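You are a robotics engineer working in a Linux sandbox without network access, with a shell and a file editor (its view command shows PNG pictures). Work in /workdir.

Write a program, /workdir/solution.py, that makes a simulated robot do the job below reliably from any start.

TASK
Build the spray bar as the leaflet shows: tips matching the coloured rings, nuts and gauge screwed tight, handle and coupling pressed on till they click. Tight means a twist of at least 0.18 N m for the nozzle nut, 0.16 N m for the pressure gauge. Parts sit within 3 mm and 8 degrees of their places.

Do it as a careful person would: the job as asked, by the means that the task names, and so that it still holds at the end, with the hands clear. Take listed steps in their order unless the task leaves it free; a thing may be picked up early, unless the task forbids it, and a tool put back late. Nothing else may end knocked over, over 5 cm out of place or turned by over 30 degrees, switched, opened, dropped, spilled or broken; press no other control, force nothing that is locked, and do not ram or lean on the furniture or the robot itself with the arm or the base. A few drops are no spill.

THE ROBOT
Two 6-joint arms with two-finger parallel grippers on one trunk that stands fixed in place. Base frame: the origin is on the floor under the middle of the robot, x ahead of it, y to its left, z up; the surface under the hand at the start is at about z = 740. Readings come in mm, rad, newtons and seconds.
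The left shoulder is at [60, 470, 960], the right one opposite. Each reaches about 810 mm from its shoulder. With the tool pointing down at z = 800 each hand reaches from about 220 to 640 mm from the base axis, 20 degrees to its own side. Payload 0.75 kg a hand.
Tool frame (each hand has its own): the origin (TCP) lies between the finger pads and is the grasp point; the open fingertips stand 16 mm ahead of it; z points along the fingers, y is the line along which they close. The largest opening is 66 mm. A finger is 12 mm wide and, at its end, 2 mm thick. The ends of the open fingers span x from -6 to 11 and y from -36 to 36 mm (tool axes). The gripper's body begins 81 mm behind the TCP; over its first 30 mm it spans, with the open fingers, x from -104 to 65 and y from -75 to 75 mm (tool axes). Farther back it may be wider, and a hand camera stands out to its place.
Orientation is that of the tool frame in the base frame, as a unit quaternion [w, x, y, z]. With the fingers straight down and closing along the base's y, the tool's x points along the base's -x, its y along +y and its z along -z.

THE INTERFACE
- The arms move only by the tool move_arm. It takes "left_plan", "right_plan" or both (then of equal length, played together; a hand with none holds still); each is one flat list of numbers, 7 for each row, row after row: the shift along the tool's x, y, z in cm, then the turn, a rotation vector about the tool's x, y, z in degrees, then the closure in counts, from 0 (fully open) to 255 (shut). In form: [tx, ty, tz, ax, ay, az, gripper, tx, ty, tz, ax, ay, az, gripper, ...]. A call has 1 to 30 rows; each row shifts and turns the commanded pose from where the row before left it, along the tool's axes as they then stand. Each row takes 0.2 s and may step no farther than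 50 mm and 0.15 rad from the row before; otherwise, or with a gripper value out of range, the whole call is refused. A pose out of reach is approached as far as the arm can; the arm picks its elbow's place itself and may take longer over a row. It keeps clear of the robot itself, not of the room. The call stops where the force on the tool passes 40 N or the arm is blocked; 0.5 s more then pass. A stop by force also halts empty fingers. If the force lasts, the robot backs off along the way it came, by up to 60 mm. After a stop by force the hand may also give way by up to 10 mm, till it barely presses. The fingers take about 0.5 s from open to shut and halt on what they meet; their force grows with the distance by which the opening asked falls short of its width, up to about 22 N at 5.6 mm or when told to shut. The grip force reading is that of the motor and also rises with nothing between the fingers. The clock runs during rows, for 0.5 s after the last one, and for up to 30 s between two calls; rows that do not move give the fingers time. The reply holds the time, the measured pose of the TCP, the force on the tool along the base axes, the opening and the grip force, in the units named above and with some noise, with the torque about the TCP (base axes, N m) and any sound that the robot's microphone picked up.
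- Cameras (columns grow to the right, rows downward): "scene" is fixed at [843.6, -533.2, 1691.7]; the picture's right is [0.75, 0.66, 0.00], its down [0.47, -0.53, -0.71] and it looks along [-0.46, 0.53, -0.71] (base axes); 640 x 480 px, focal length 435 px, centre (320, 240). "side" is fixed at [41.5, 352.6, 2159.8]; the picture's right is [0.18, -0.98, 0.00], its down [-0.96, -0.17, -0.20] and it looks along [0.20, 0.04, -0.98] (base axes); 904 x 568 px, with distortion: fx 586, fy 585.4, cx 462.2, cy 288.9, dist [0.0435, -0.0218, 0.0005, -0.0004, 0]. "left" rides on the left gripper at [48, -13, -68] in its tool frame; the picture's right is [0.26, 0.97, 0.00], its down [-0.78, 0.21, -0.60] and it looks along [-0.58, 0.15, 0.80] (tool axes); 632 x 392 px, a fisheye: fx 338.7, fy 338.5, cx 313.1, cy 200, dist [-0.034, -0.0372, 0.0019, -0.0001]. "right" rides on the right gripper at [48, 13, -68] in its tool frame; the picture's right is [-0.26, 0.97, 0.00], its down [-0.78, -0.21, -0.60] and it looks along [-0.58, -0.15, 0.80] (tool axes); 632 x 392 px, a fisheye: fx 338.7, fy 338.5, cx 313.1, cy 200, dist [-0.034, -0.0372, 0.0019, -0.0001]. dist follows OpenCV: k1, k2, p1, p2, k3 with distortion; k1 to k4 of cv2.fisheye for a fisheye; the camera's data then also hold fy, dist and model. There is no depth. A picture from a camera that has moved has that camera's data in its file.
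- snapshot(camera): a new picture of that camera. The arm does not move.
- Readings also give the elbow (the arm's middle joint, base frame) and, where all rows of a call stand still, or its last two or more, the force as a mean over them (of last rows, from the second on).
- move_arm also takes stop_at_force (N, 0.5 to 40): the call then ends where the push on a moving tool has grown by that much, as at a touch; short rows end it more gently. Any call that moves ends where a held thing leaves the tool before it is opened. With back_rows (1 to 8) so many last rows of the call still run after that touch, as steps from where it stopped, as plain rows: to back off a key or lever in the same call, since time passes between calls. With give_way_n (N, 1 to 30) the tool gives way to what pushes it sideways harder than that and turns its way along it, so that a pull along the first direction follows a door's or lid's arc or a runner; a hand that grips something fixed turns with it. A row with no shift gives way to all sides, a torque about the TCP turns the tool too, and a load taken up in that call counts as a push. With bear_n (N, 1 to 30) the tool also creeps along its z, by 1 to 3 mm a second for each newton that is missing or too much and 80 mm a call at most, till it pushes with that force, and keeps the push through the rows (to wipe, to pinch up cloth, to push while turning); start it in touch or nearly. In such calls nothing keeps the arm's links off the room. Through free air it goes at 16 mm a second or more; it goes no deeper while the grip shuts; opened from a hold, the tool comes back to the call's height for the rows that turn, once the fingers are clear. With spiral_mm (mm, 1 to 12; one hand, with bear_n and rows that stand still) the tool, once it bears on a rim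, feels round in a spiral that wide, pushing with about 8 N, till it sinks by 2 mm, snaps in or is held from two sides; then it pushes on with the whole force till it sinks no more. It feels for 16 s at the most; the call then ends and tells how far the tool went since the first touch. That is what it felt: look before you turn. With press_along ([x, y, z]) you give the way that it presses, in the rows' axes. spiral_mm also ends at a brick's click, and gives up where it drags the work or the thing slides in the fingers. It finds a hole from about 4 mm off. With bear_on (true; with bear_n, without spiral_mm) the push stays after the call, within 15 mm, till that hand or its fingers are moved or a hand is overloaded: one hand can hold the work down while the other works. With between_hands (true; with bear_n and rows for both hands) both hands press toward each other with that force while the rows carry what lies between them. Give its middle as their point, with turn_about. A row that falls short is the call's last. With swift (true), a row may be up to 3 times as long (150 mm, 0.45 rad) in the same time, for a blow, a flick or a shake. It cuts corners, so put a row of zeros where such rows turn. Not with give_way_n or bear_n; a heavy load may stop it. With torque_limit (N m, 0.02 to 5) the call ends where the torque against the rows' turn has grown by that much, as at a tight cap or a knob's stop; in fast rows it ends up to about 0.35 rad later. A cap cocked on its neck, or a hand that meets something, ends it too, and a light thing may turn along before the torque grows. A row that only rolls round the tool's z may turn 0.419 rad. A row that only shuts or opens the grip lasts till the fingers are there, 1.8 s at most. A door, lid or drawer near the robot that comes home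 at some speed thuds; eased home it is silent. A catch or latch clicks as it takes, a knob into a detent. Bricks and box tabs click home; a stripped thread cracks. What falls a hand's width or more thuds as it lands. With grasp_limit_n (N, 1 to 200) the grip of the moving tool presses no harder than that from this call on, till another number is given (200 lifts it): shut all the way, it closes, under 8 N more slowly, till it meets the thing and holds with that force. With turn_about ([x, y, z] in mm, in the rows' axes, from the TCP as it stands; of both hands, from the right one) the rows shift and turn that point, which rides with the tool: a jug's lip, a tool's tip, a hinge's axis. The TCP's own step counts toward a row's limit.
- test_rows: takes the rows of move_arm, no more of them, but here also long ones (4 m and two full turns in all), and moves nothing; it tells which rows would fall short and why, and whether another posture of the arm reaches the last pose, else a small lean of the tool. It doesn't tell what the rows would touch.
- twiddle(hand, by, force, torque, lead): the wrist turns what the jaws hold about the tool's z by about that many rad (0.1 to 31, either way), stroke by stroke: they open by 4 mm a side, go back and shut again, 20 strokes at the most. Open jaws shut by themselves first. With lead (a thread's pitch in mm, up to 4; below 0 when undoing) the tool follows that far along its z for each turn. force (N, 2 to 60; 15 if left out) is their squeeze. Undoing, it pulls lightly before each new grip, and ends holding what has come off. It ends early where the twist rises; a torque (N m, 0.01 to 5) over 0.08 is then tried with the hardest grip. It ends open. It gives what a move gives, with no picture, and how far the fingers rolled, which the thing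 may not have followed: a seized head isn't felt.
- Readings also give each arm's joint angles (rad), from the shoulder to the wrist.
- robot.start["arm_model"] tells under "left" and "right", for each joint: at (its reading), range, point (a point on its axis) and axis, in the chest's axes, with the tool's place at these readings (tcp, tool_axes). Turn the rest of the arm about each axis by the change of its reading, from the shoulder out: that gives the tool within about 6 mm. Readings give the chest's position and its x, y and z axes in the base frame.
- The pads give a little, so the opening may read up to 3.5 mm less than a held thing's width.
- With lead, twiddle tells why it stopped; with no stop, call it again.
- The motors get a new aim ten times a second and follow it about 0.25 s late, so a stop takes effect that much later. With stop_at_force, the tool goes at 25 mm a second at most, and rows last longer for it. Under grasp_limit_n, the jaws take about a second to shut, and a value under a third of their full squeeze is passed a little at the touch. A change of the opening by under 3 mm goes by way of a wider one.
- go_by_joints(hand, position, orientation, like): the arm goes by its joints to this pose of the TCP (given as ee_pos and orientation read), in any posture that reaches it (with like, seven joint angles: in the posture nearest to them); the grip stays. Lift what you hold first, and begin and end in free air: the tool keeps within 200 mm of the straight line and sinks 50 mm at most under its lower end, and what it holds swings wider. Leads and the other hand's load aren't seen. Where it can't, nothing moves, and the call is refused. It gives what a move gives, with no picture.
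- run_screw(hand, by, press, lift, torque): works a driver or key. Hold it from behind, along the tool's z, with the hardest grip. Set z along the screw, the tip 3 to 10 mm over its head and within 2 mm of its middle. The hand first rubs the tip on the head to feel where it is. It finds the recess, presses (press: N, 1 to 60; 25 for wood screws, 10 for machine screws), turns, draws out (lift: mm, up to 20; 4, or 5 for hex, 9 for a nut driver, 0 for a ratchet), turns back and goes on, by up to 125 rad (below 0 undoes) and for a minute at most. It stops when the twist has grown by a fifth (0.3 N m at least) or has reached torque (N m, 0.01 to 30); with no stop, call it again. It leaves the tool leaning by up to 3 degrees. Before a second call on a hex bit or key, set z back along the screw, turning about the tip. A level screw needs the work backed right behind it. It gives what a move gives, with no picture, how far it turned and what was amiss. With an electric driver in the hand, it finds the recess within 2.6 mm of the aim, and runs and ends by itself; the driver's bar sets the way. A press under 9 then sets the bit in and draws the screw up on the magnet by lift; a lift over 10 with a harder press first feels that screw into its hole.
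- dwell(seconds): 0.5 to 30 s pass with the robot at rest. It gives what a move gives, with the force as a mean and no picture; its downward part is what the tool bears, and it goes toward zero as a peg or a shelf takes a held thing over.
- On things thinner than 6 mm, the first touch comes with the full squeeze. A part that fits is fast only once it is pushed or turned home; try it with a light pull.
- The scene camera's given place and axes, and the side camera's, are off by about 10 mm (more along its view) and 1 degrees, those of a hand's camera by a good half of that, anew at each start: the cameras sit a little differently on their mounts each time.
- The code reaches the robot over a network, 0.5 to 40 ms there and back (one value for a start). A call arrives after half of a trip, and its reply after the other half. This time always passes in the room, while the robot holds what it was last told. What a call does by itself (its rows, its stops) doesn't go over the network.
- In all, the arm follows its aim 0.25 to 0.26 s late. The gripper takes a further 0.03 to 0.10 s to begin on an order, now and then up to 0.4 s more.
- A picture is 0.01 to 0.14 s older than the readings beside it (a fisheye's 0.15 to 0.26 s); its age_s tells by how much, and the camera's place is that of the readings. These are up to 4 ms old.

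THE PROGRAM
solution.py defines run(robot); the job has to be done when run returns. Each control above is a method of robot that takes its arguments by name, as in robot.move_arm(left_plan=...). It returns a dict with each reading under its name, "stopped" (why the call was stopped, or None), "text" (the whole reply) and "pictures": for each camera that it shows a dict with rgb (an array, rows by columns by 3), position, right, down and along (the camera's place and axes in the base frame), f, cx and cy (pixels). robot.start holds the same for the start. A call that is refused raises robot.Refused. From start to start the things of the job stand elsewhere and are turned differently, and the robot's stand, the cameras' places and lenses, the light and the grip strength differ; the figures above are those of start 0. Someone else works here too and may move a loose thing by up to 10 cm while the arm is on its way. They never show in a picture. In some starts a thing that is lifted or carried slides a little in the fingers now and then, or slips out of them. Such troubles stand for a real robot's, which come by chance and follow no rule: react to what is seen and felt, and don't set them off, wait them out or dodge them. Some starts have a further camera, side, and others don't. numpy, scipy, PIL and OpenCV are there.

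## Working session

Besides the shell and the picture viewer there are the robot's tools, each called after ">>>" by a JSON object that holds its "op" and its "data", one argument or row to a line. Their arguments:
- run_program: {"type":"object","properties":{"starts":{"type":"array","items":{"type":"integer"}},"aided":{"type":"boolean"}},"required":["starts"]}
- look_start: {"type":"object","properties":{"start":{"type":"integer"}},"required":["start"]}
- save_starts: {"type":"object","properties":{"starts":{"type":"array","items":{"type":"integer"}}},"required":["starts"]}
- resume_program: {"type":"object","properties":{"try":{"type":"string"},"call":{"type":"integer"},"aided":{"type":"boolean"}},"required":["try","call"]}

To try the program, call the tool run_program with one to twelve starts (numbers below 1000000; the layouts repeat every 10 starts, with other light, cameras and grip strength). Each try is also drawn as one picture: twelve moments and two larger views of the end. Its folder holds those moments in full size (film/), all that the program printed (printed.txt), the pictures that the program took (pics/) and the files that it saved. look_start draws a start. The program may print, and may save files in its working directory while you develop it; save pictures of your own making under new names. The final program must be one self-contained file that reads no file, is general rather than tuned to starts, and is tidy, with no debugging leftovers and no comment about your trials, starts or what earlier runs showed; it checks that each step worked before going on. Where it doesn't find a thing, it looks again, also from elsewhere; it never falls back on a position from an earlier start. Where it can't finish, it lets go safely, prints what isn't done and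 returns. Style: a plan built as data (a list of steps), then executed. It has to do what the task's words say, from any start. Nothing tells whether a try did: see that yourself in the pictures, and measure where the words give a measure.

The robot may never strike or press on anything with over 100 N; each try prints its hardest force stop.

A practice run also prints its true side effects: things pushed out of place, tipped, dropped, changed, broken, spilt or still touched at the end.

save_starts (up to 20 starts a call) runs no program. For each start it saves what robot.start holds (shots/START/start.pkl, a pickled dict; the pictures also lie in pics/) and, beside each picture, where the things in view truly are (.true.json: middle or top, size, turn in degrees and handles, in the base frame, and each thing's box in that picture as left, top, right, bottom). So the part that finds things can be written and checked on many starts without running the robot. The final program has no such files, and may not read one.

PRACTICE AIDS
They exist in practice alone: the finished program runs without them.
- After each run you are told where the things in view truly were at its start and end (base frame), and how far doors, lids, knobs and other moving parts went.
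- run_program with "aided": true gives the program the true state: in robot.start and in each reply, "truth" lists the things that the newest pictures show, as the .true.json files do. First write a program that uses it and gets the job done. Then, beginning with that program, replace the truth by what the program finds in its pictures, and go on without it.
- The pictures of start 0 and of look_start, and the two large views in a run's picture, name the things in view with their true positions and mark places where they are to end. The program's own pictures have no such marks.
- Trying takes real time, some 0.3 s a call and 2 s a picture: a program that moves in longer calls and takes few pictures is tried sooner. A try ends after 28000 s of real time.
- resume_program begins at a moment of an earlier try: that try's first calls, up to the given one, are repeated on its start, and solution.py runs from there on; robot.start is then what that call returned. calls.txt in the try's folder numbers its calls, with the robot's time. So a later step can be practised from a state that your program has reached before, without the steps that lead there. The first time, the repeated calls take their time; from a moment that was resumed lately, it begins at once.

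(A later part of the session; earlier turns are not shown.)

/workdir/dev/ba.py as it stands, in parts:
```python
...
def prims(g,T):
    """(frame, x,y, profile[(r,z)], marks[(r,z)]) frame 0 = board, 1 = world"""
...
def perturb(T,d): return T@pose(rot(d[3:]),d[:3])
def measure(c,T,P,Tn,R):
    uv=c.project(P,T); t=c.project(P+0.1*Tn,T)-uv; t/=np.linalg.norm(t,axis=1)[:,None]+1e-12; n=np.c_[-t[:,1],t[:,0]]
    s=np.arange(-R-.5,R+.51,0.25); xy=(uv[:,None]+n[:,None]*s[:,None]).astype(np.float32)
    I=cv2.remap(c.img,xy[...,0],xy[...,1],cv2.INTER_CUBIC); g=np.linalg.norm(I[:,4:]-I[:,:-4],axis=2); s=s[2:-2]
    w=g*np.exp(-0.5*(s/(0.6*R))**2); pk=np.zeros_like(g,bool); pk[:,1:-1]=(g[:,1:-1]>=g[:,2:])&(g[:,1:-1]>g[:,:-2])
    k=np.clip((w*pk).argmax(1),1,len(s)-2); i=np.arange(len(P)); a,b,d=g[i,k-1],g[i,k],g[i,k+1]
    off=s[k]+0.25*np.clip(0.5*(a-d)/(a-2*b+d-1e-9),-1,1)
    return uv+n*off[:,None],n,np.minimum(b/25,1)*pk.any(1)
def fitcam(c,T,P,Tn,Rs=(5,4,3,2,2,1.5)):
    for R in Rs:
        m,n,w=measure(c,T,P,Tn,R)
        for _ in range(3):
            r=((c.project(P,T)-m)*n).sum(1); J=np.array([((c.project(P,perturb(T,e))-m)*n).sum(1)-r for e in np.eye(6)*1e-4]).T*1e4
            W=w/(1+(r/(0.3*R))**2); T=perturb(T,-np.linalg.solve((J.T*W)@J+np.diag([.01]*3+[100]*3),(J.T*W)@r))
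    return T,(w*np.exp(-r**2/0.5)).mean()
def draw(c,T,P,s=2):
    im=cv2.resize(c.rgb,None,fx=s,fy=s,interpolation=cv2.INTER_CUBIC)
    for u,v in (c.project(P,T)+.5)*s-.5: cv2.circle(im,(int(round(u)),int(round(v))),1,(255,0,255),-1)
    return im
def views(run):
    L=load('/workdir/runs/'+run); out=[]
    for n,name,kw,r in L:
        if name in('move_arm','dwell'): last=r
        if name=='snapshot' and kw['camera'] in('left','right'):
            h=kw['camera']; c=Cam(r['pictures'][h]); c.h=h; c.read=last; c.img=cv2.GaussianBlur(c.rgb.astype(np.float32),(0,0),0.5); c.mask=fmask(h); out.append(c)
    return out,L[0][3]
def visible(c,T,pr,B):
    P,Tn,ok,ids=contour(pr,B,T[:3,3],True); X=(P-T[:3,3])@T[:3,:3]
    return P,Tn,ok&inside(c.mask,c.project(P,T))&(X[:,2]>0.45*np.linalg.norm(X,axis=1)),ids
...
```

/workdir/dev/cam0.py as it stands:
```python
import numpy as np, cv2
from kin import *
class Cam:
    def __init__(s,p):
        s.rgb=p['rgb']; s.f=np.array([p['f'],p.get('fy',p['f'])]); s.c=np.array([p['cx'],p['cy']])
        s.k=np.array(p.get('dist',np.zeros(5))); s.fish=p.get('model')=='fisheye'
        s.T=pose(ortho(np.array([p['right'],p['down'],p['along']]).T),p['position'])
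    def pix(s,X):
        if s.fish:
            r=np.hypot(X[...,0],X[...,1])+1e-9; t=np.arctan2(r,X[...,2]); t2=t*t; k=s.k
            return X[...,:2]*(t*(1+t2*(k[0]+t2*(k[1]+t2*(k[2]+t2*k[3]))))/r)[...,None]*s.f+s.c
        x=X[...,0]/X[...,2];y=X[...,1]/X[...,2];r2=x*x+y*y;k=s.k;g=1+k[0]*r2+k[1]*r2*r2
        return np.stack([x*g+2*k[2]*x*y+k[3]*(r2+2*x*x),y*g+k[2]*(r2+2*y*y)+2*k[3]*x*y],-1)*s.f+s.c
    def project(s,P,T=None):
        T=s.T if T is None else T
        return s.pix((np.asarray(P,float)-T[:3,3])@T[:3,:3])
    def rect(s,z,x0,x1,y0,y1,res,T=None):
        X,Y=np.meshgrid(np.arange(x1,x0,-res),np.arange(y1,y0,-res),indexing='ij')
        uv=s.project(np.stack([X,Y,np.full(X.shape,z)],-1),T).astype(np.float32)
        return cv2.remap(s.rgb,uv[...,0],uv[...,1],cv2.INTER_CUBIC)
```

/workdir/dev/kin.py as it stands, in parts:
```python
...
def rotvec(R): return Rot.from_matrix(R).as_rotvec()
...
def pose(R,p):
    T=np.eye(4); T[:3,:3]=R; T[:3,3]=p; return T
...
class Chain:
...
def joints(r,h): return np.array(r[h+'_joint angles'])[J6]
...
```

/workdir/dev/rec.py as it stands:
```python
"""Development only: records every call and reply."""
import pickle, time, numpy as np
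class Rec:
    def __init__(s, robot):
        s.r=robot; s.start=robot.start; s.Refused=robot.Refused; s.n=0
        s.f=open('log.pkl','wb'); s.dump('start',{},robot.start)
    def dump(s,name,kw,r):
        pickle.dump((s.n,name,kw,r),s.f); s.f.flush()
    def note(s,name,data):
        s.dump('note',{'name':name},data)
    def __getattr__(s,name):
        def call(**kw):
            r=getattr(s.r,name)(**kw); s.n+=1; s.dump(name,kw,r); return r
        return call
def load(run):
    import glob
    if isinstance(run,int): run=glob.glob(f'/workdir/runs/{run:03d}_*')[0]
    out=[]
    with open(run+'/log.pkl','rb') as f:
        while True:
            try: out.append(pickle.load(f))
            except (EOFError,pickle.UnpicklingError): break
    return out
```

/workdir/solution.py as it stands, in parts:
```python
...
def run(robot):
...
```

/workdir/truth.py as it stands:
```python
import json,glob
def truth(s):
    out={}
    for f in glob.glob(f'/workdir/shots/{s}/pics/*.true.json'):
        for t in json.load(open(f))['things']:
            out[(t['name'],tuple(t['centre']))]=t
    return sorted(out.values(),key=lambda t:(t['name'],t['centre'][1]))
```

View /workdir/v/a.png

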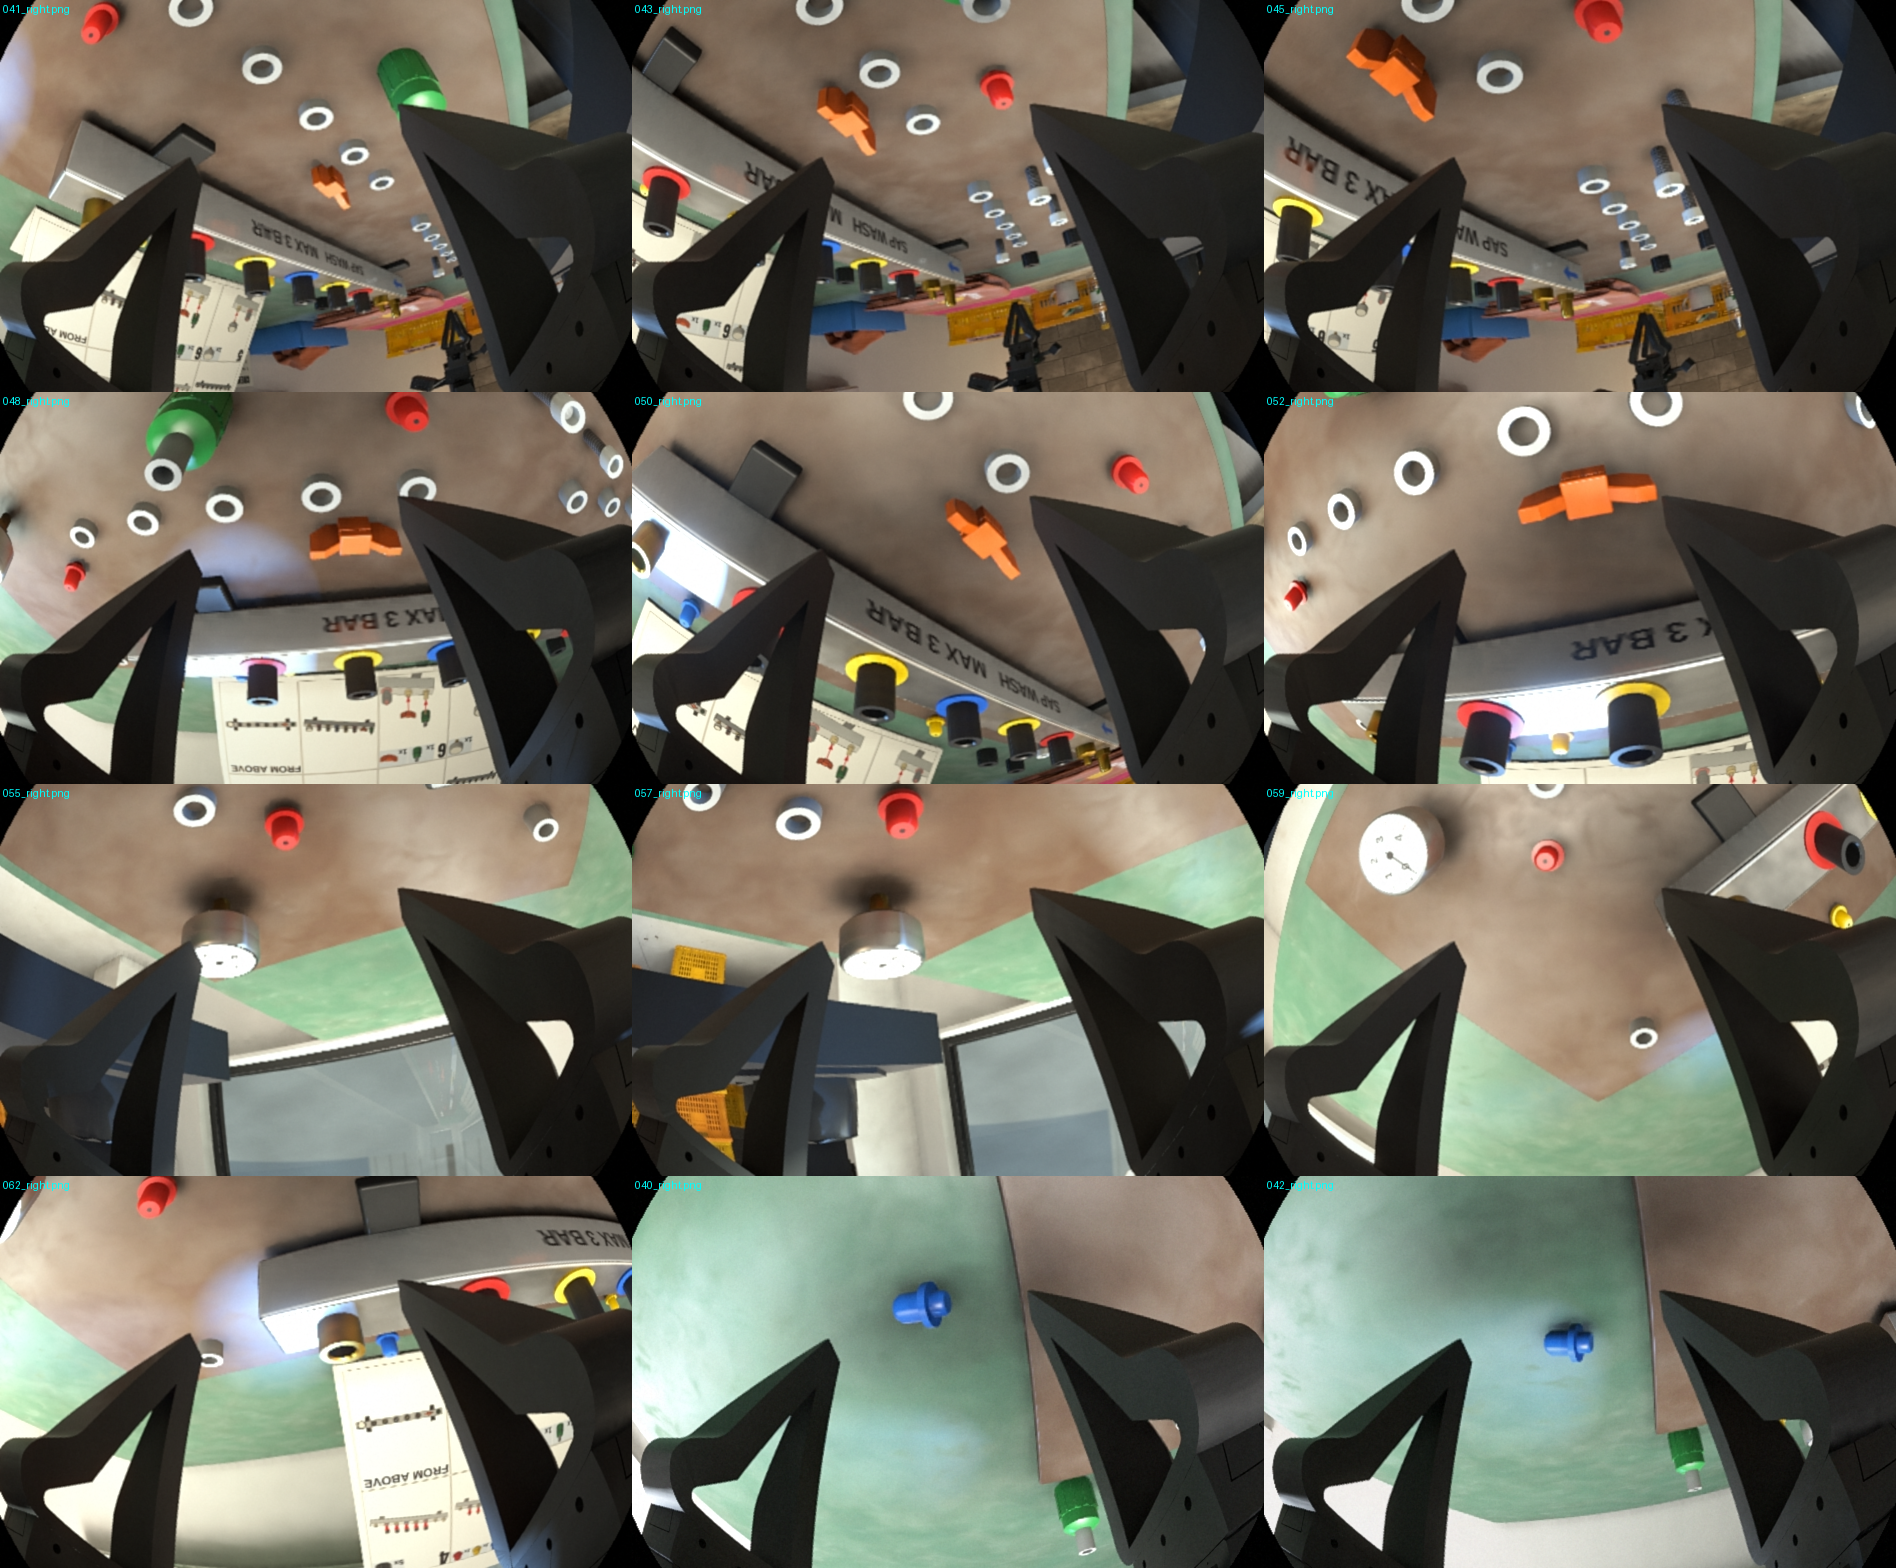

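View /workdir/v/b.png

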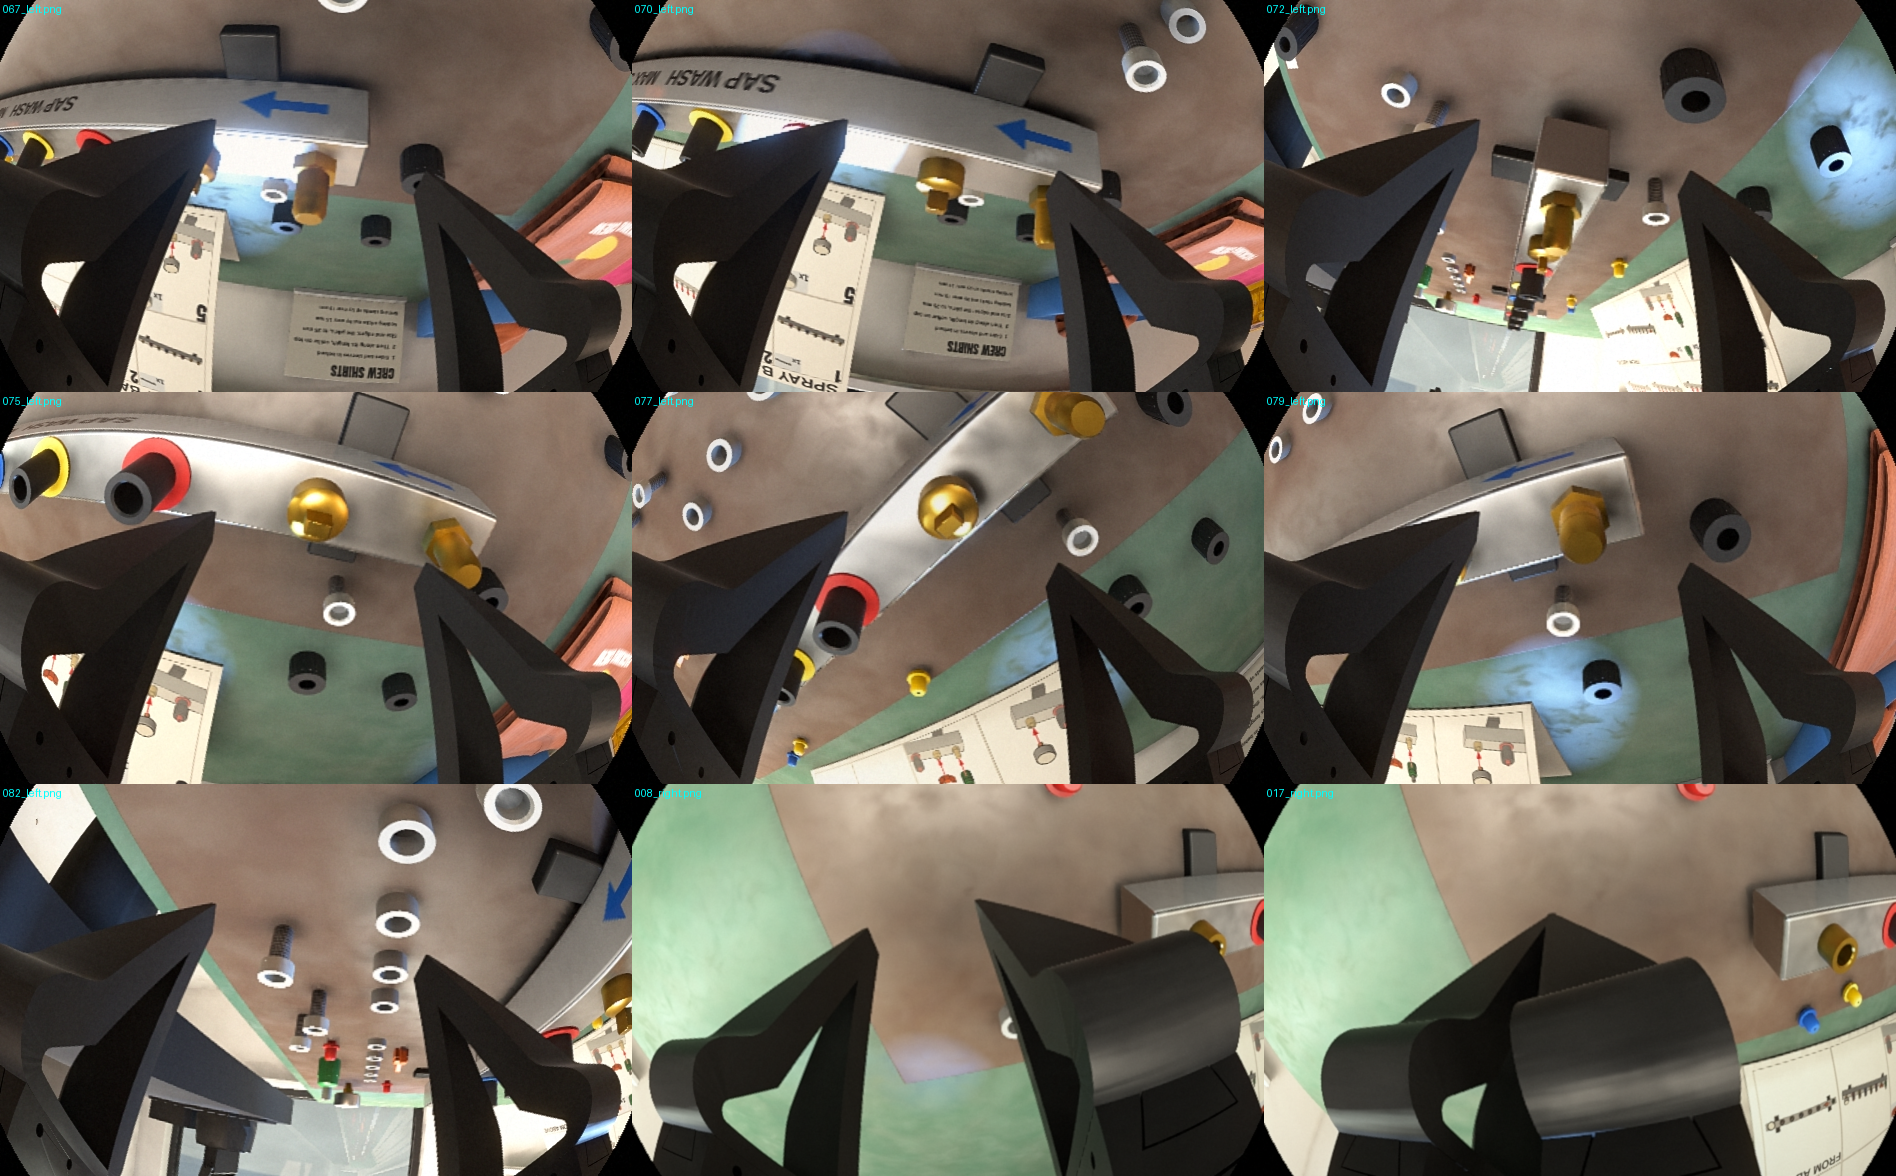

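```bash
cd /workdir && cat > dev/grid.py <<'E'
import numpy as np, cv2
from PIL import Image
def grid(rgb,box,s,gamma=1.0,step=20):
    x0,y0,x1,y1=box; im=(255*(rgb[y0:y1,x0:x1]/255.)**gamma).astype(np.uint8)
    im=cv2.resize(im,None,fx=s,fy=s,interpolation=cv2.INTER_CUBIC)
    for x in range(-(-x0//step)*step,x1,step):
        for y in range(-(-y0//step)*step,y1,step):
            cv2.circle(im,(int((x-x0+.5)*s),int((y-y0+.5)*s)),1,(0,255,255),-1)
        cv2.putText(im,str(x),(int((x-x0+.5)*s)-10,12),0,0.4,(255,255,0))
    for y in range(-(-y0//step)*step,y1,step): cv2.putText(im,str(y),(0,int((y-y0+.5)*s)+4),0,0.4,(255,255,0))
    return im
E
cd dev && python3 - <<'E'
from ba import *
from grid import grid
Vs,st=views('006_start0')
a=[grid(Vs[i].rgb,(0,80,632,392),2.6,0.55,40) for i in (0,2)]
Image.fromarray(np.vstack(a)).save('../v/a.png')
E
```

```text
(no output)
```

View /workdir/v/a.png

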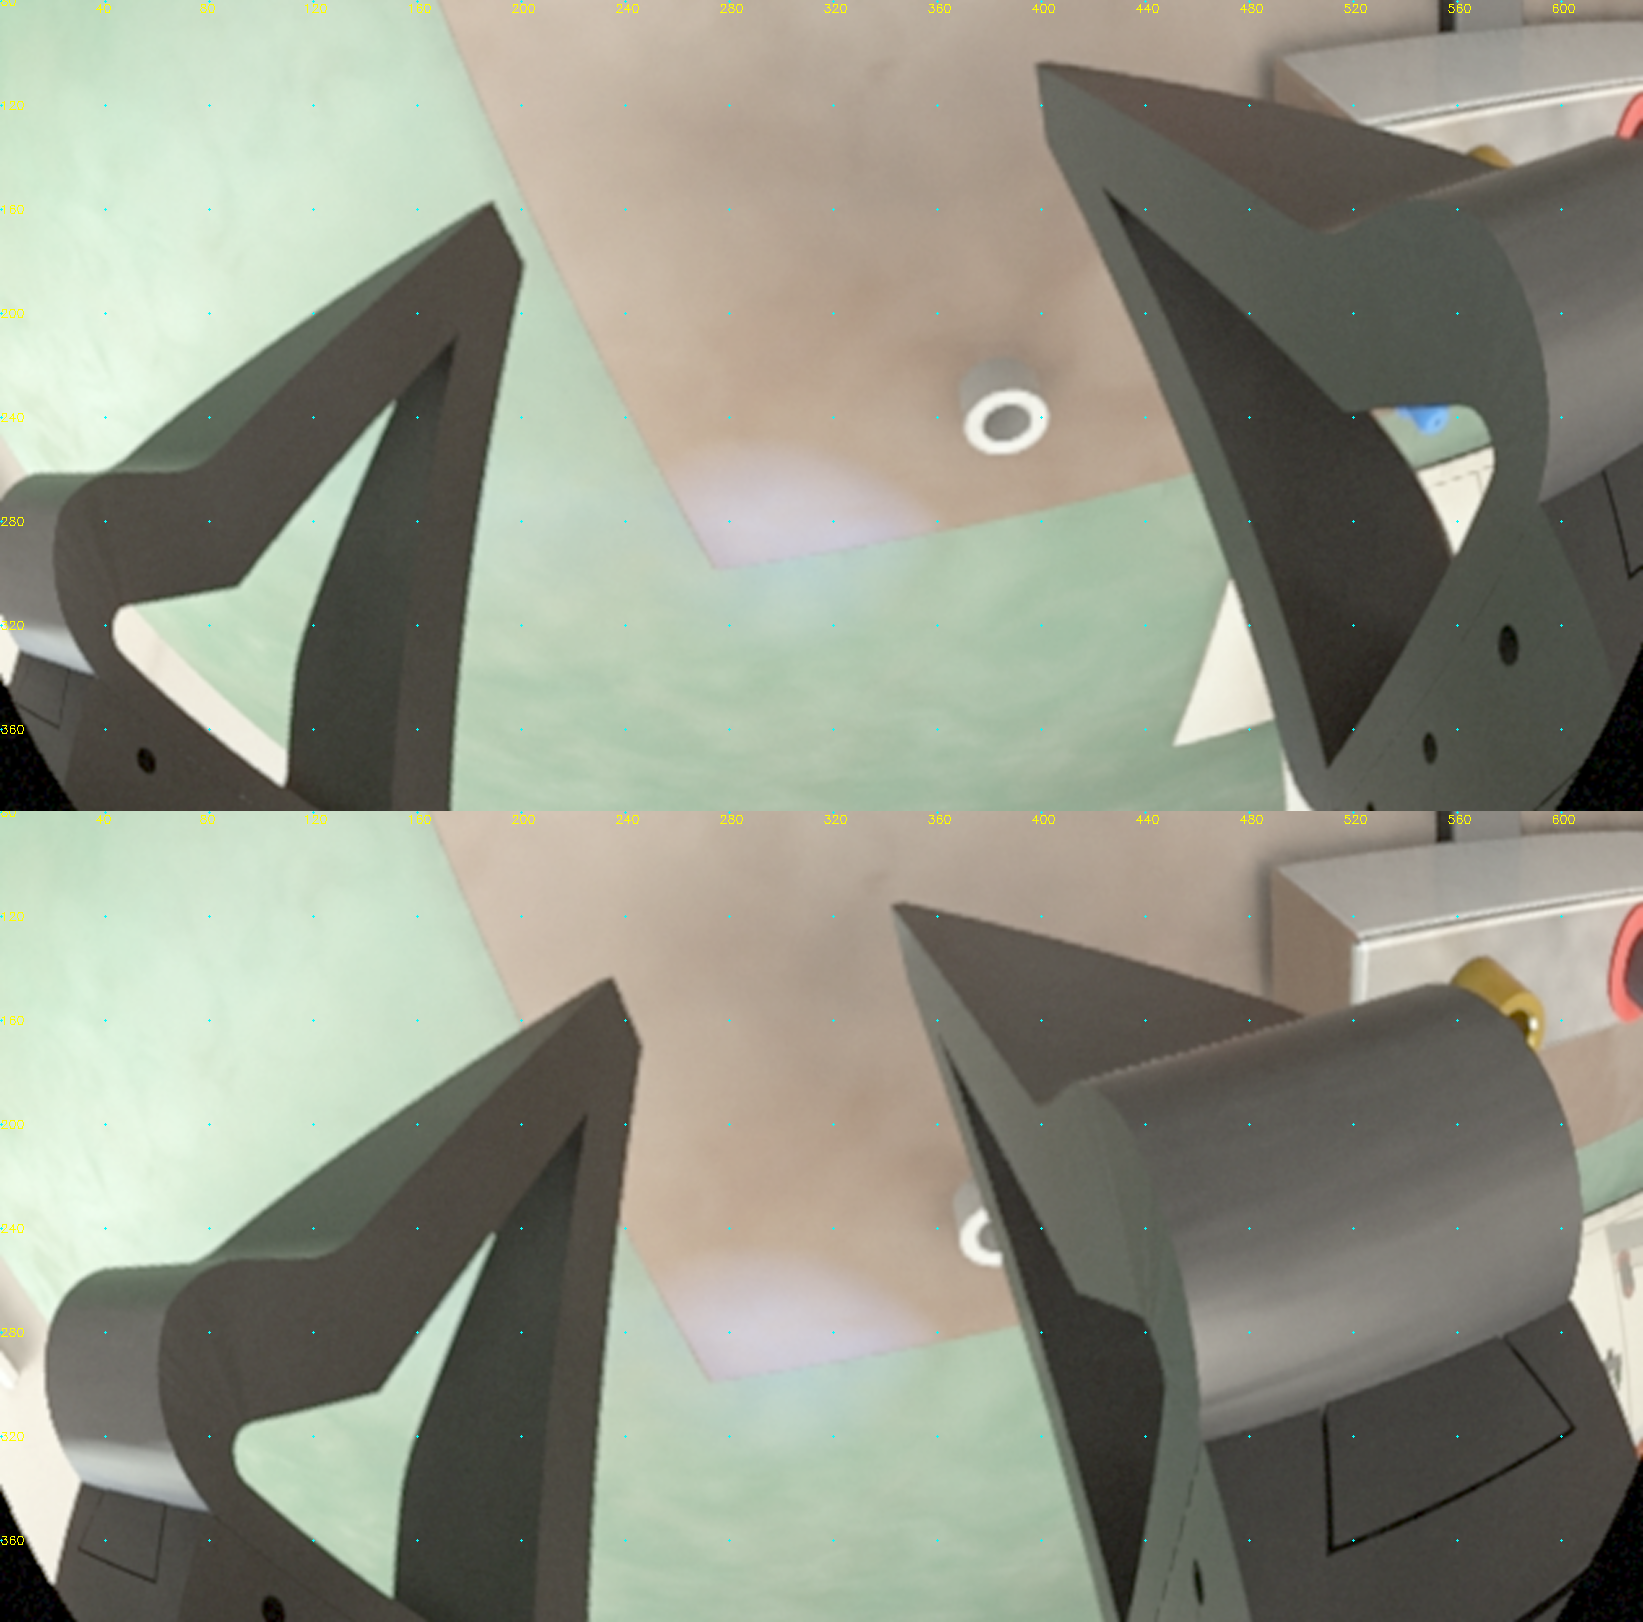

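```bash
cd /workdir/dev && python3 - <<'E'
from ba import *
from scipy.optimize import least_squares
Vs,st=views('006_start0'); c=Vs[0]
M0=inv(Chain(st,'right').T0)@Cam(st['pictures']['right']).T; print(M0)
print(inv(Chain(st,'left').T0)@Cam(st['pictures']['left']).T)
M=pose(M0[:3,:3],[47.82,13.17,-67.19])@pose(rot(np.radians([-0.34,0.31,-0.01])),[4.74,3.41,-5.76]); print(M[:3,3])
def hit(uv,y,M=M):
    r=least_squares(lambda p:c.project([p[0],y,p[1]],M)-uv,[5,0]); return r.x
def px(x,y,k): return np.array([x/2.6-.5,(y-811*k)/2.6-.5+80])
P={'A':[(493,202),(1036,63),(612,978),(892,905)],'B':[(523,265),(1047,140),(641,1048),(912,985)],'C':[(452,790),(1283,780),(588,1600),(1102,1600)],'D':[(200,468),(1325,232),(340,1253),(1042,1105)],'E':[(55,560),(1548,400),(160,1350),(1197,1350)],'H':[(457,335),(1103,187),(585,1113),(943,1043)]}
for k,v in P.items():
    print(k,[hit(px(*p,i//2),y) for i,(p,y) in enumerate(zip(v,(-33,33,-16.5,16.5)))])
# outer edge of the front face
def ray(uv):
    r=least_squares(lambda p:c.pix(np.array([p[0],p[1],1]))-uv,[0,0]).x; return M[:3,:3]@np.r_[r,1]
A=np.array([5.,0,16]);
for n,p,k,y0 in (('o',(115,468),0,-33),('o',(205,1258),1,-16.5),('o',(1500,170),0,33),('o',(1300,1017),1,16.5),('k',(1440,985),1,16.5),('k',(1580,1230),1,16.5),('k',(47,1370),1,-16.5)):
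    d=ray(px(*p,k)); print(n,[ (M[:3,3]+d*(np.sign(y0)*t+y0-M[1,3])/d[1])[[0,2]] for t in (8,12,16,20,24)])
E
```

```text
[[ -0.26  -0.78  -0.58  48.15]
 [  0.97  -0.21  -0.15  13.02]
 [  0.    -0.6    0.8  -67.05]
 [  0.     0.     0.     1.  ]]
[[  0.26  -0.78  -0.58  47.65]
 [  0.97   0.21   0.15 -13.12]
 [  0.    -0.6    0.8  -67.58]
 [  0.     0.     0.     1.  ]]
[ 47.27  17.94 -73.84]
A [array([ 8.39, 16.3 ]), array([ 9.88, 13.98]), array([ 8.44, 16.26]), array([-5.35, 49.32])]
B [array([-1.11, 15.95]), array([ 0.07, 14.42]), array([-1.5 , 16.05]), array([-26.96,  62.84])]
C [array([-16.11, -47.72]), array([ -3.97, -58.82]), array([-12.69, -48.39]), array([-1273442.86,   453582.44])]
D [array([ 21.76, -41.67]), array([ 27.88, -48.89]), array([ 22.76, -42.87]), array([-829559.12, 1067109.71])]
E [array([ 28.65, -56.66]), array([ 32.  , -62.96]), array([ 30.2 , -56.82]), array([-1646258.39,  1148006.28])]
H [array([ 3.7 , -4.37]), array([  8.17, -10.95]), array([ 4.63, -5.45]), array([-275939.58,  431172.22])]
o [array([ 24.71, -43.67]), array([ 23.17, -41.62]), array([ 21.64, -39.57]), array([ 20.11, -37.52]), array([ 18.58, -35.48])]
o [array([ 26.44, -45.69]), array([ 24.47, -43.03]), array([ 22.51, -40.38]), array([ 20.54, -37.73]), array([ 18.58, -35.07])]
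o [array([ 30.34, -50.68]), array([ 27.41, -46.66]), array([ 24.47, -42.65]), array([ 21.53, -38.63]), array([ 18.59, -34.61])]
o [array([ 38.73, -61.97]), array([ 33.53, -54.74]), array([ 28.32, -47.5 ]), array([ 23.11, -40.27]), array([ 17.91, -33.03])]
k [array([ 41.69, -66.02]), array([ 38.28, -61.26]), array([ 34.88, -56.49]), array([ 31.47, -51.72]), array([ 28.07, -46.96])]
k [array([ 40.91, -69.73]), array([ 37.04, -67.22]), array([ 33.16, -64.72]), array([ 29.29, -62.21]), array([ 25.41, -59.71])]
k [array([ 32.24, -59.92]), array([ 30.82, -58.6 ]), array([ 29.4 , -57.29]), array([ 27.99, -55.98]), array([ 26.57, -54.67])]
```

```bash
cd /workdir/dev && cat > an5.py <<'E'
from ba import *
from scipy.optimize import least_squares
G,B,Ts,TT,sc=pickle.load(open('b0.pkl','rb'))
G.update(hx=-115,hy0=87,hp=52,hy1=-35,hz1=12,hz2=8,gx=65,gy=-325,gz=14,np_=70,bz=50,rz=52,nz=78,py=-215,pz=66,iy=277,sz=33,tz0=6,tz1=8.5,tc=6.2,iz=80)
V4,st=views('004_start0'); V6,_=views('006_start0'); pr=prims(G,TT)
out={}
for h in ('right','left'):
    ch=Chain(st,h); M0=inv(ch.T0)@Cam(st['pictures'][h]).T
    data=[]
    for c,T in zip(V4,Ts):
        if c.h==h:
            P,Tn,ok,ids=visible(c,T,pr,B); T,s=fitcam(c,T,P[ok],Tn[ok],(2,1.5,1.5)); data.append((ch.ik(c.T@inv(M0),joints(c.read,h))[0],T))
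    def model(x,q):
        return pose(rot(x[15:18]),x[12:15]*300)@ch.fk(q+x[:6])@M0@pose(rot(x[9:12]),x[6:9]*300)
    def res(x): return np.array([np.r_[T[:3,3]-F[:3,3],200*rotvec(T[:3,:3]@F[:3,:3].T)] for q,T in data for F in [model(x,q)]])
    x=least_squares(lambda x:np.r_[res(x).ravel(),x*10],np.zeros(18),loss='soft_l1',f_scale=0.3).x
    V=[c for c in V6 if c.h==h]
    for c in V[7:]:
        q=ch.ik(c.T@inv(M0),joints(c.read,h))[0]; T=model(x,q)
        P,Tn,ok,ids=visible(c,T,pr,B); T2,s=fitcam(c,T,P[ok],Tn[ok],(4,3,2,1.5,1.5)); print('%.2f'%s,T2[:3,3]-T[:3,3],np.degrees(rotvec(T2[:3,:3]@T[:3,:3].T)))
        if s>0.5: data.append((q,T2))
    x=least_squares(lambda x:np.r_[res(x).ravel(),x*10],x,loss='soft_l1',f_scale=0.3).x
    M=M0@pose(rot(x[9:12]),x[6:9]*300)
    print(h,np.median(np.abs(res(x)),0),'off',np.degrees(x[:6]),'mount',M[:3,3],np.degrees(x[9:12]),'base',x[12:15]*300,np.degrees(x[15:]))
    out[h]=(M,[model(x,ch.ik(c.T@inv(M0),joints(c.read,h))[0]) for c in V])
pickle.dump(out,open('m6.pkl','wb'))
E
OMP_NUM_THREADS=1 python3 an5.py
cat > an6.py <<'E'
from ba import *
from scipy.optimize import least_squares
out=pickle.load(open('m6.pkl','rb'))
def lines(p,w):
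    xA,xB,xC,xD,yD,tA,zB=p; P=[];Tn=[]
    for s in (-1,1):
        for a,b,n in (((xA,0,16),(xB,0,zB),5),((xB,0,zB),(xC,0,-45),14),((xA,tA,16),(xD,yD,-25),14)):
            a=np.array(a,float);b=np.array(b,float); a[1]=s*(a[1]+w/2); b[1]=s*(b[1]+w/2)
            P.append(a+np.linspace(.12,.88,n)[:,None]*(b-a)); Tn.append(np.tile((b-a)/np.linalg.norm(b-a),(n,1)))
    return np.vstack(P),np.vstack(Tn)
sets=[]
for run in('006_start0','006_start4'):
    V,st=views(run)
    for h in('right','left'):
        M=out[h][0] if run[-1]=='0' else inv(Chain(st,h).T0)@Cam(st['pictures'][h]).T
        sets.append([[c for c in V if c.h==h][:3],M,h])
p=np.array([8.5,-1.3,-14,19,16,1.,16])
for R in (20,15,10,8,6,4,3,2,2,1.5):
    ms=[]
    for V,M,h in sets:
        ms.append([])
        for c in V:
            w=c.read[h+'_width']; P,Tn=lines(p,w); ms[-1].append((c,w)+measure(c,M,P,Tn,R))
    def res(x):
        r=[]
        for k,(V,M,h) in enumerate(sets):
            T=perturb(M,x[7+6*k:13+6*k]*[1,1,1,.01,.01,.01])
            for c,w,m,n,wt in ms[k]: r.append(((c.project(lines(p+x[:7],w)[0],T)-m)*n).sum(1)*np.sqrt(wt))
            if k<2: r.append((T[:3,3]-out[h][0][:3,3])*[1,1,.1]); r.append(rotvec(T[:3,:3].T@out[h][0][:3,:3])*500)
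        return np.r_[np.concatenate(r),x*0.1]
    r=least_squares(res,np.zeros(31),loss='cauchy',f_scale=R*.3); x=r.x; p=p+x[:7]
    for k,s in enumerate(sets): s[1]=perturb(s[1],x[7+6*k:13+6*k]*[1,1,1,.01,.01,.01])
print(p,np.median(np.abs(r.fun)),[s[1][:3,3] for s in sets],[out[h][0][:3,3] for h in out])
ims=[draw(s[0][k],s[1],lines(p,s[0][k].read[s[2]+'_width'])[0],1.4) for s,k in zip(sets,(0,2,2,0))]
Image.fromarray(np.vstack([np.hstack(ims[:2]),np.hstack(ims[2:])])).save('../v/a.png')
E
OMP_NUM_THREADS=1 python3 an6.py
```

```text
0.55 [ 0.19 -0.79 -0.5 ] [ 0.14 -0.05  0.01]
0.56 [-0.08 -0.85 -0.1 ] [ 0.12 -0.06 -0.  ]
0.56 [ 0.11 -0.9  -0.29] [ 0.13 -0.04  0.03]
0.67 [-0.65 -0.07 -0.64] [ 0.02 -0.09 -0.05]
0.61 [-0.07 -0.39 -0.33] [ 0.03 -0.1   0.01]
0.68 [-0.19 -0.47  0.21] [0.11 0.04 0.  ]
0.64 [-0.77 -0.51  0.  ] [ 0.45 -0.33  0.06]
0.63 [-0.57  2.23 -0.37] [-0.32 -0.25  0.64]
0.65 [1.58 2.06 0.02] [-0.52  0.41 -0.12]
0.68 [-0.17  0.31 -0.47] [ 0.01 -0.02 -0.15]
right [0.18 0.21 0.16 0.08 0.14 0.09] off [-0.91  0.27  0.44  0.4   1.29 -0.06] mount [ 47.49  18.1  -73.42] [-0.3   0.33 -0.01] base [ 7.06 -2.23  1.47] [-0.01 -0.39  0.86]
0.72 [-0.34  0.5  -0.14] [-0.16  0.05 -0.01]
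0.64 [ 0.02 -0.37 -0.02] [0.01 0.01 0.03]
0.60 [ 0.08 -0.51 -0.23] [ 0.06 -0.01  0.05]
0.57 [-0.54 -0.23 -0.52] [-0.04 -0.01  0.07]
0.67 [-0.42 -0.05 -0.1 ] [-0.05 -0.01 -0.1 ]
0.69 [ 0.04 -0.08 -0.35] [ 0.01  0.03 -0.03]
0.65 [ 0.33  1.7  -0.74] [-0.55 -0.02 -0.21]
0.61 [-0.41 -0.35 -0.1 ] [-0.05  0.01  0.09]
left [0.18 0.18 0.21 0.12 0.14 0.11] off [ 0.16  0.58 -0.2  -1.97 -0.91  0.48] mount [ 50.67 -15.6  -72.28] [ 0.26  0.15 -0.42] base [ 0.99  1.13 -1.36] [ 0.11 -0.5  -0.41]
[  7.73  -2.23 -10.62  17.38  15.77   1.39  16.29] 0.18390025023665424 [array([ 47.46,  13.14, -74.24]), array([ 50.7 , -11.48, -72.5 ]), array([ 48.94,  10.76, -70.28]), array([ 47.88,  -8.27, -74.33])] [array([ 47.49,  18.1 , -73.42]), array([ 50.67, -15.6 , -72.28])]
```

View /workdir/v/a.png

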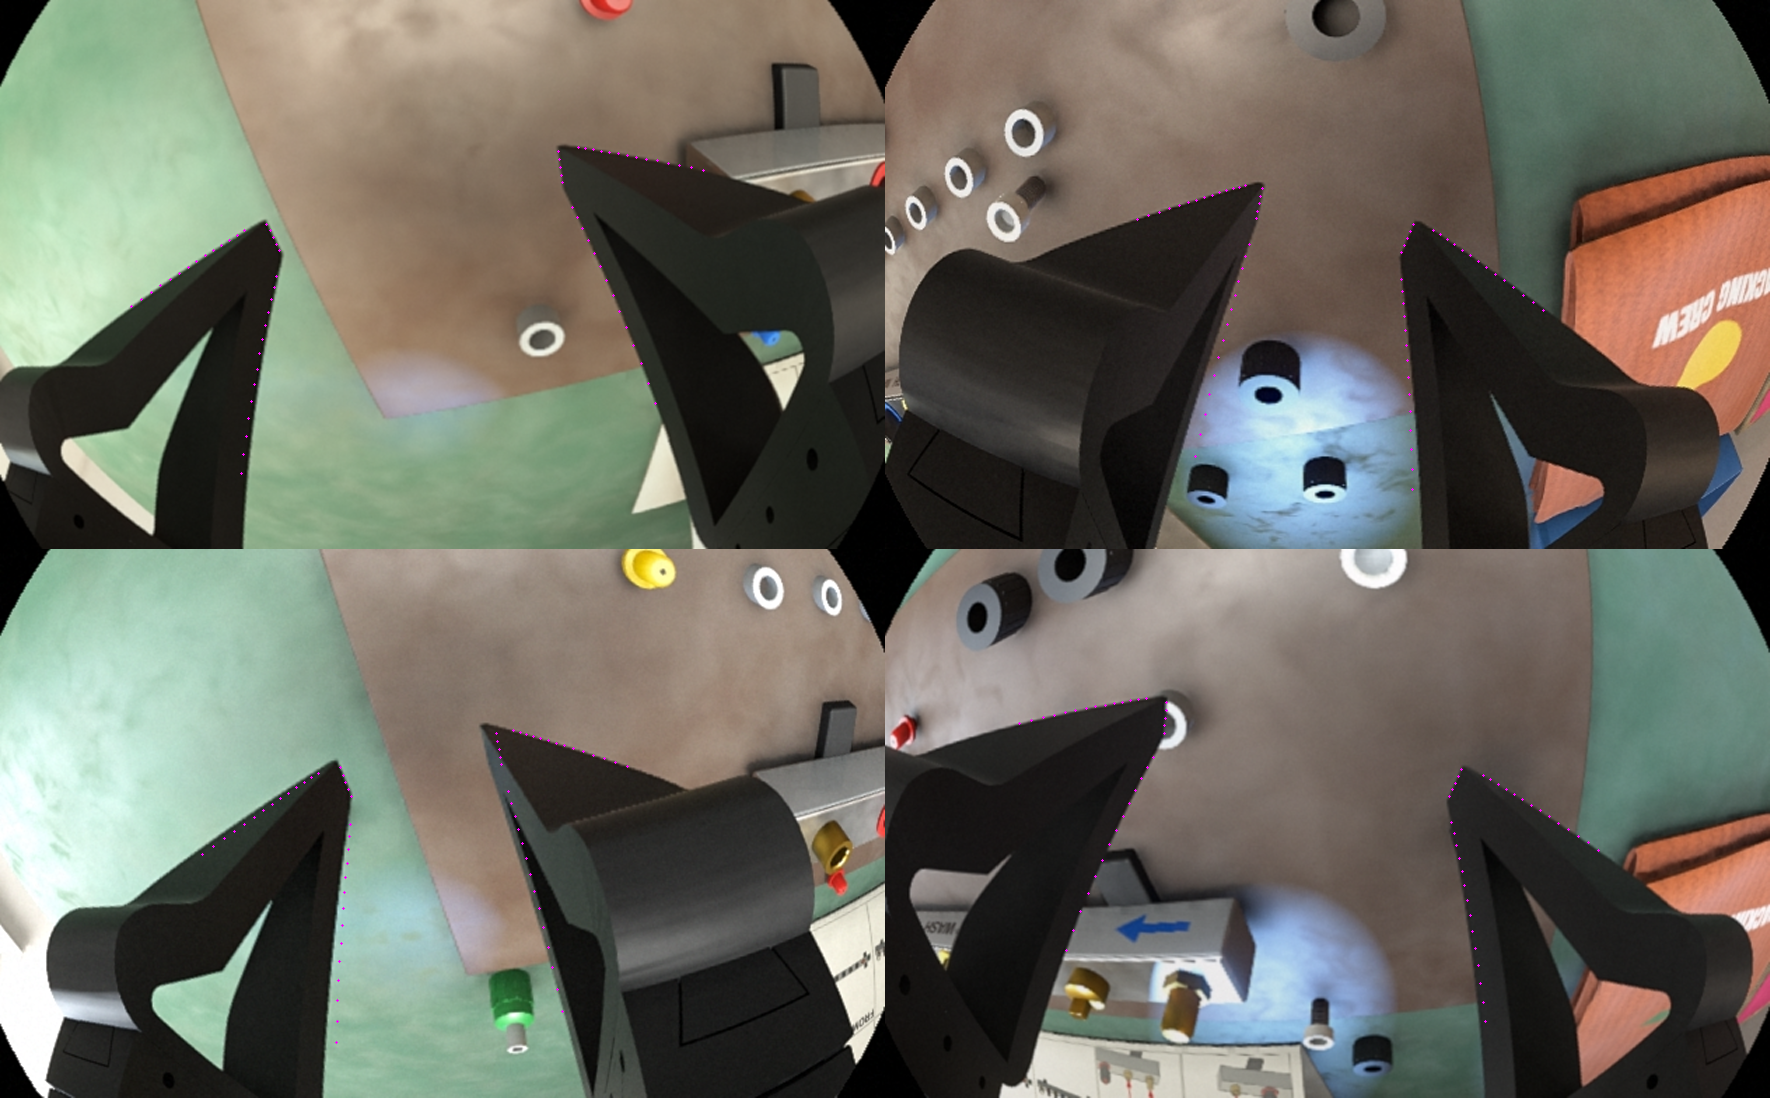

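```bash
cd /workdir/dev && cat > an6.py <<'E'
from ba import *
from scipy.optimize import least_squares
from scipy.ndimage import distance_transform_edt as edt
out=pickle.load(open('m6.pkl','rb'))
def lines(p,w):
    xA,xB,xC,xD,yD,tA,zB,y0,yC=p; P=[];Tn=[]
    for s in (-1,1):
        for a,b,n in (((xA,y0,16),(xB,y0,zB),5),((xB,y0,zB),(xC,yC,-45),14),((xA,tA,16),(xD,yD,-25),14)):
            a=np.array(a,float);b=np.array(b,float); a[1]=s*(a[1]+w/2); b[1]=s*(b[1]+w/2)
            P.append(a+np.linspace(.12,.88,n)[:,None]*(b-a)); Tn.append(np.tile((b-a)/np.linalg.norm(b-a),(n,1)))
    return np.vstack(P),np.vstack(Tn)
sets=[]
for run in('006_start0','006_start4'):
    V,st=views(run)
    for h in('right','left'):
        M=out[h][0] if run[-1]=='0' else inv(Chain(st,h).T0)@Cam(st['pictures'][h]).T
        sets.append([[c for c in V if c.h==h][:3],M,h])
        for c in sets[-1][0]:
            d=(c.img.max(2)<75).astype(np.uint8); d=cv2.morphologyEx(d,cv2.MORPH_OPEN,np.ones((3,3)))
            n,l=cv2.connectedComponents(d); d=np.isin(l,np.setdiff1d(l[-1],[0]))
            cs,_=cv2.findContours(d.astype(np.uint8),cv2.RETR_EXTERNAL,cv2.CHAIN_APPROX_NONE); f=np.zeros(d.shape,np.uint8); cv2.fillPoly(f,cs,1)
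            c.sd=edt(f==0)-edt(f>0)
p=np.array([8.5,-1.3,-14,19,16,1.,16,0,0])
for R in (0,0,3,2,2,1.5):
    ms=[]
    for V,M,h in sets:
        ms.append([])
        for c in V:
            w=c.read[h+'_width']; P,Tn=lines(p,w); ms[-1].append((c,w)+measure(c,M,P,Tn,max(R,2)))
    def res(x):
        r=[]
        for k,(V,M,h) in enumerate(sets):
            T=perturb(M,x[9+6*k:15+6*k]*[1,1,1,.01,.01,.01])
            for c,w,m,n,wt in ms[k]:
                uv=c.project(lines(p+x[:9],w)[0],T)
                r.append(((uv-m)*n).sum(1)*np.sqrt(wt) if R else map_coordinates(c.sd,uv.T[::-1],order=1,mode='nearest'))
            if k<2: r.append((T[:3,3]-out[h][0][:3,3])*[1,.1,.1]); r.append(rotvec(T[:3,:3].T@out[h][0][:3,:3])*500)
        return np.r_[np.concatenate(r),x*0.03]
    r=least_squares(res,np.zeros(33),loss='soft_l1',f_scale=R*.3 or 1,diff_step=None); x=r.x; p=p+x[:9]
    for k,s in enumerate(sets): s[1]=perturb(s[1],x[9+6*k:15+6*k]*[1,1,1,.01,.01,.01])
    print(p,np.median(np.abs(r.fun)),np.percentile(np.abs(r.fun),90),[s[1][:3,3] for s in sets])
print([out[h][0][:3,3] for h in out],[np.degrees(rotvec(out[h][0][:3,:3].T@s[1][:3,:3])) for h,s in zip(out,sets)])
ims=[draw(s[0][k],s[1],lines(p,s[0][k].read[s[2]+'_width'])[0],1.1) for s,k in zip(sets,(0,2,2,0))]
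Image.fromarray(np.vstack([np.hstack(ims[:2]),np.hstack(ims[2:])])).save('../v/a.png')
E
OMP_NUM_THREADS=1 python3 an6.py
```

```text
[  8.02  -1.99 -22.05  16.58  18.67   1.49  16.06   0.48   5.76] 0.5071030737656201 1.421193034635403 [array([ 46.92,  17.82, -75.31]), array([ 51.25, -15.08, -74.93]), array([ 50.9 ,  18.14, -78.59]), array([ 48.63,  -9.44, -76.5 ])]
[  8.02  -1.99 -22.05  16.58  18.67   1.49  16.06   0.48   5.76] 0.5070985458013411 1.4211920421821187 [array([ 46.92,  17.82, -75.31]), array([ 51.25, -15.08, -74.93]), array([ 50.9 ,  18.14, -78.59]), array([ 48.63,  -9.44, -76.5 ])]
[  8.65  -1.19 -22.89  16.89  19.79   2.04  15.97  -0.04   5.95] 0.14645063178560314 0.3420054301277708 [array([ 47.17,  17.71, -73.84]), array([ 50.99, -15.19, -72.38]), array([ 50.99,  18.57, -77.64]), array([ 48.18, -10.03, -74.44])]
[  8.68  -1.05 -23.17  16.86  20.03   2.11  16.03  -0.09   6.04] 0.13076269510256064 0.3462973134764718 [array([ 47.18,  17.73, -73.69]), array([ 50.98, -15.2 , -72.19]), array([ 51.04,  18.61, -77.48]), array([ 48.22, -10.07, -74.26])]
[  8.7   -1.07 -23.09  16.88  20.02   2.04  16.08  -0.08   6.02] 0.13972340368052236 0.3594384222084966 [array([ 47.18,  17.77, -73.65]), array([ 50.98, -15.21, -72.16]), array([ 51.07,  18.62, -77.46]), array([ 48.24, -10.09, -74.24])]
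[  8.7   -1.09 -23.03  16.85  20.01   1.99  16.02  -0.07   6.  ] 0.1425039734572325 0.35118807428614407 [array([ 47.18,  17.77, -73.73]), array([ 50.98, -15.23, -72.24]), array([ 51.07,  18.58, -77.56]), array([ 48.23, -10.08, -74.31])]
[array([ 47.49,  18.1 , -73.42]), array([ 50.67, -15.6 , -72.28])] [array([ 0.01, -0.11,  0.16]), array([-0.02, -0.01,  0.34])]
```

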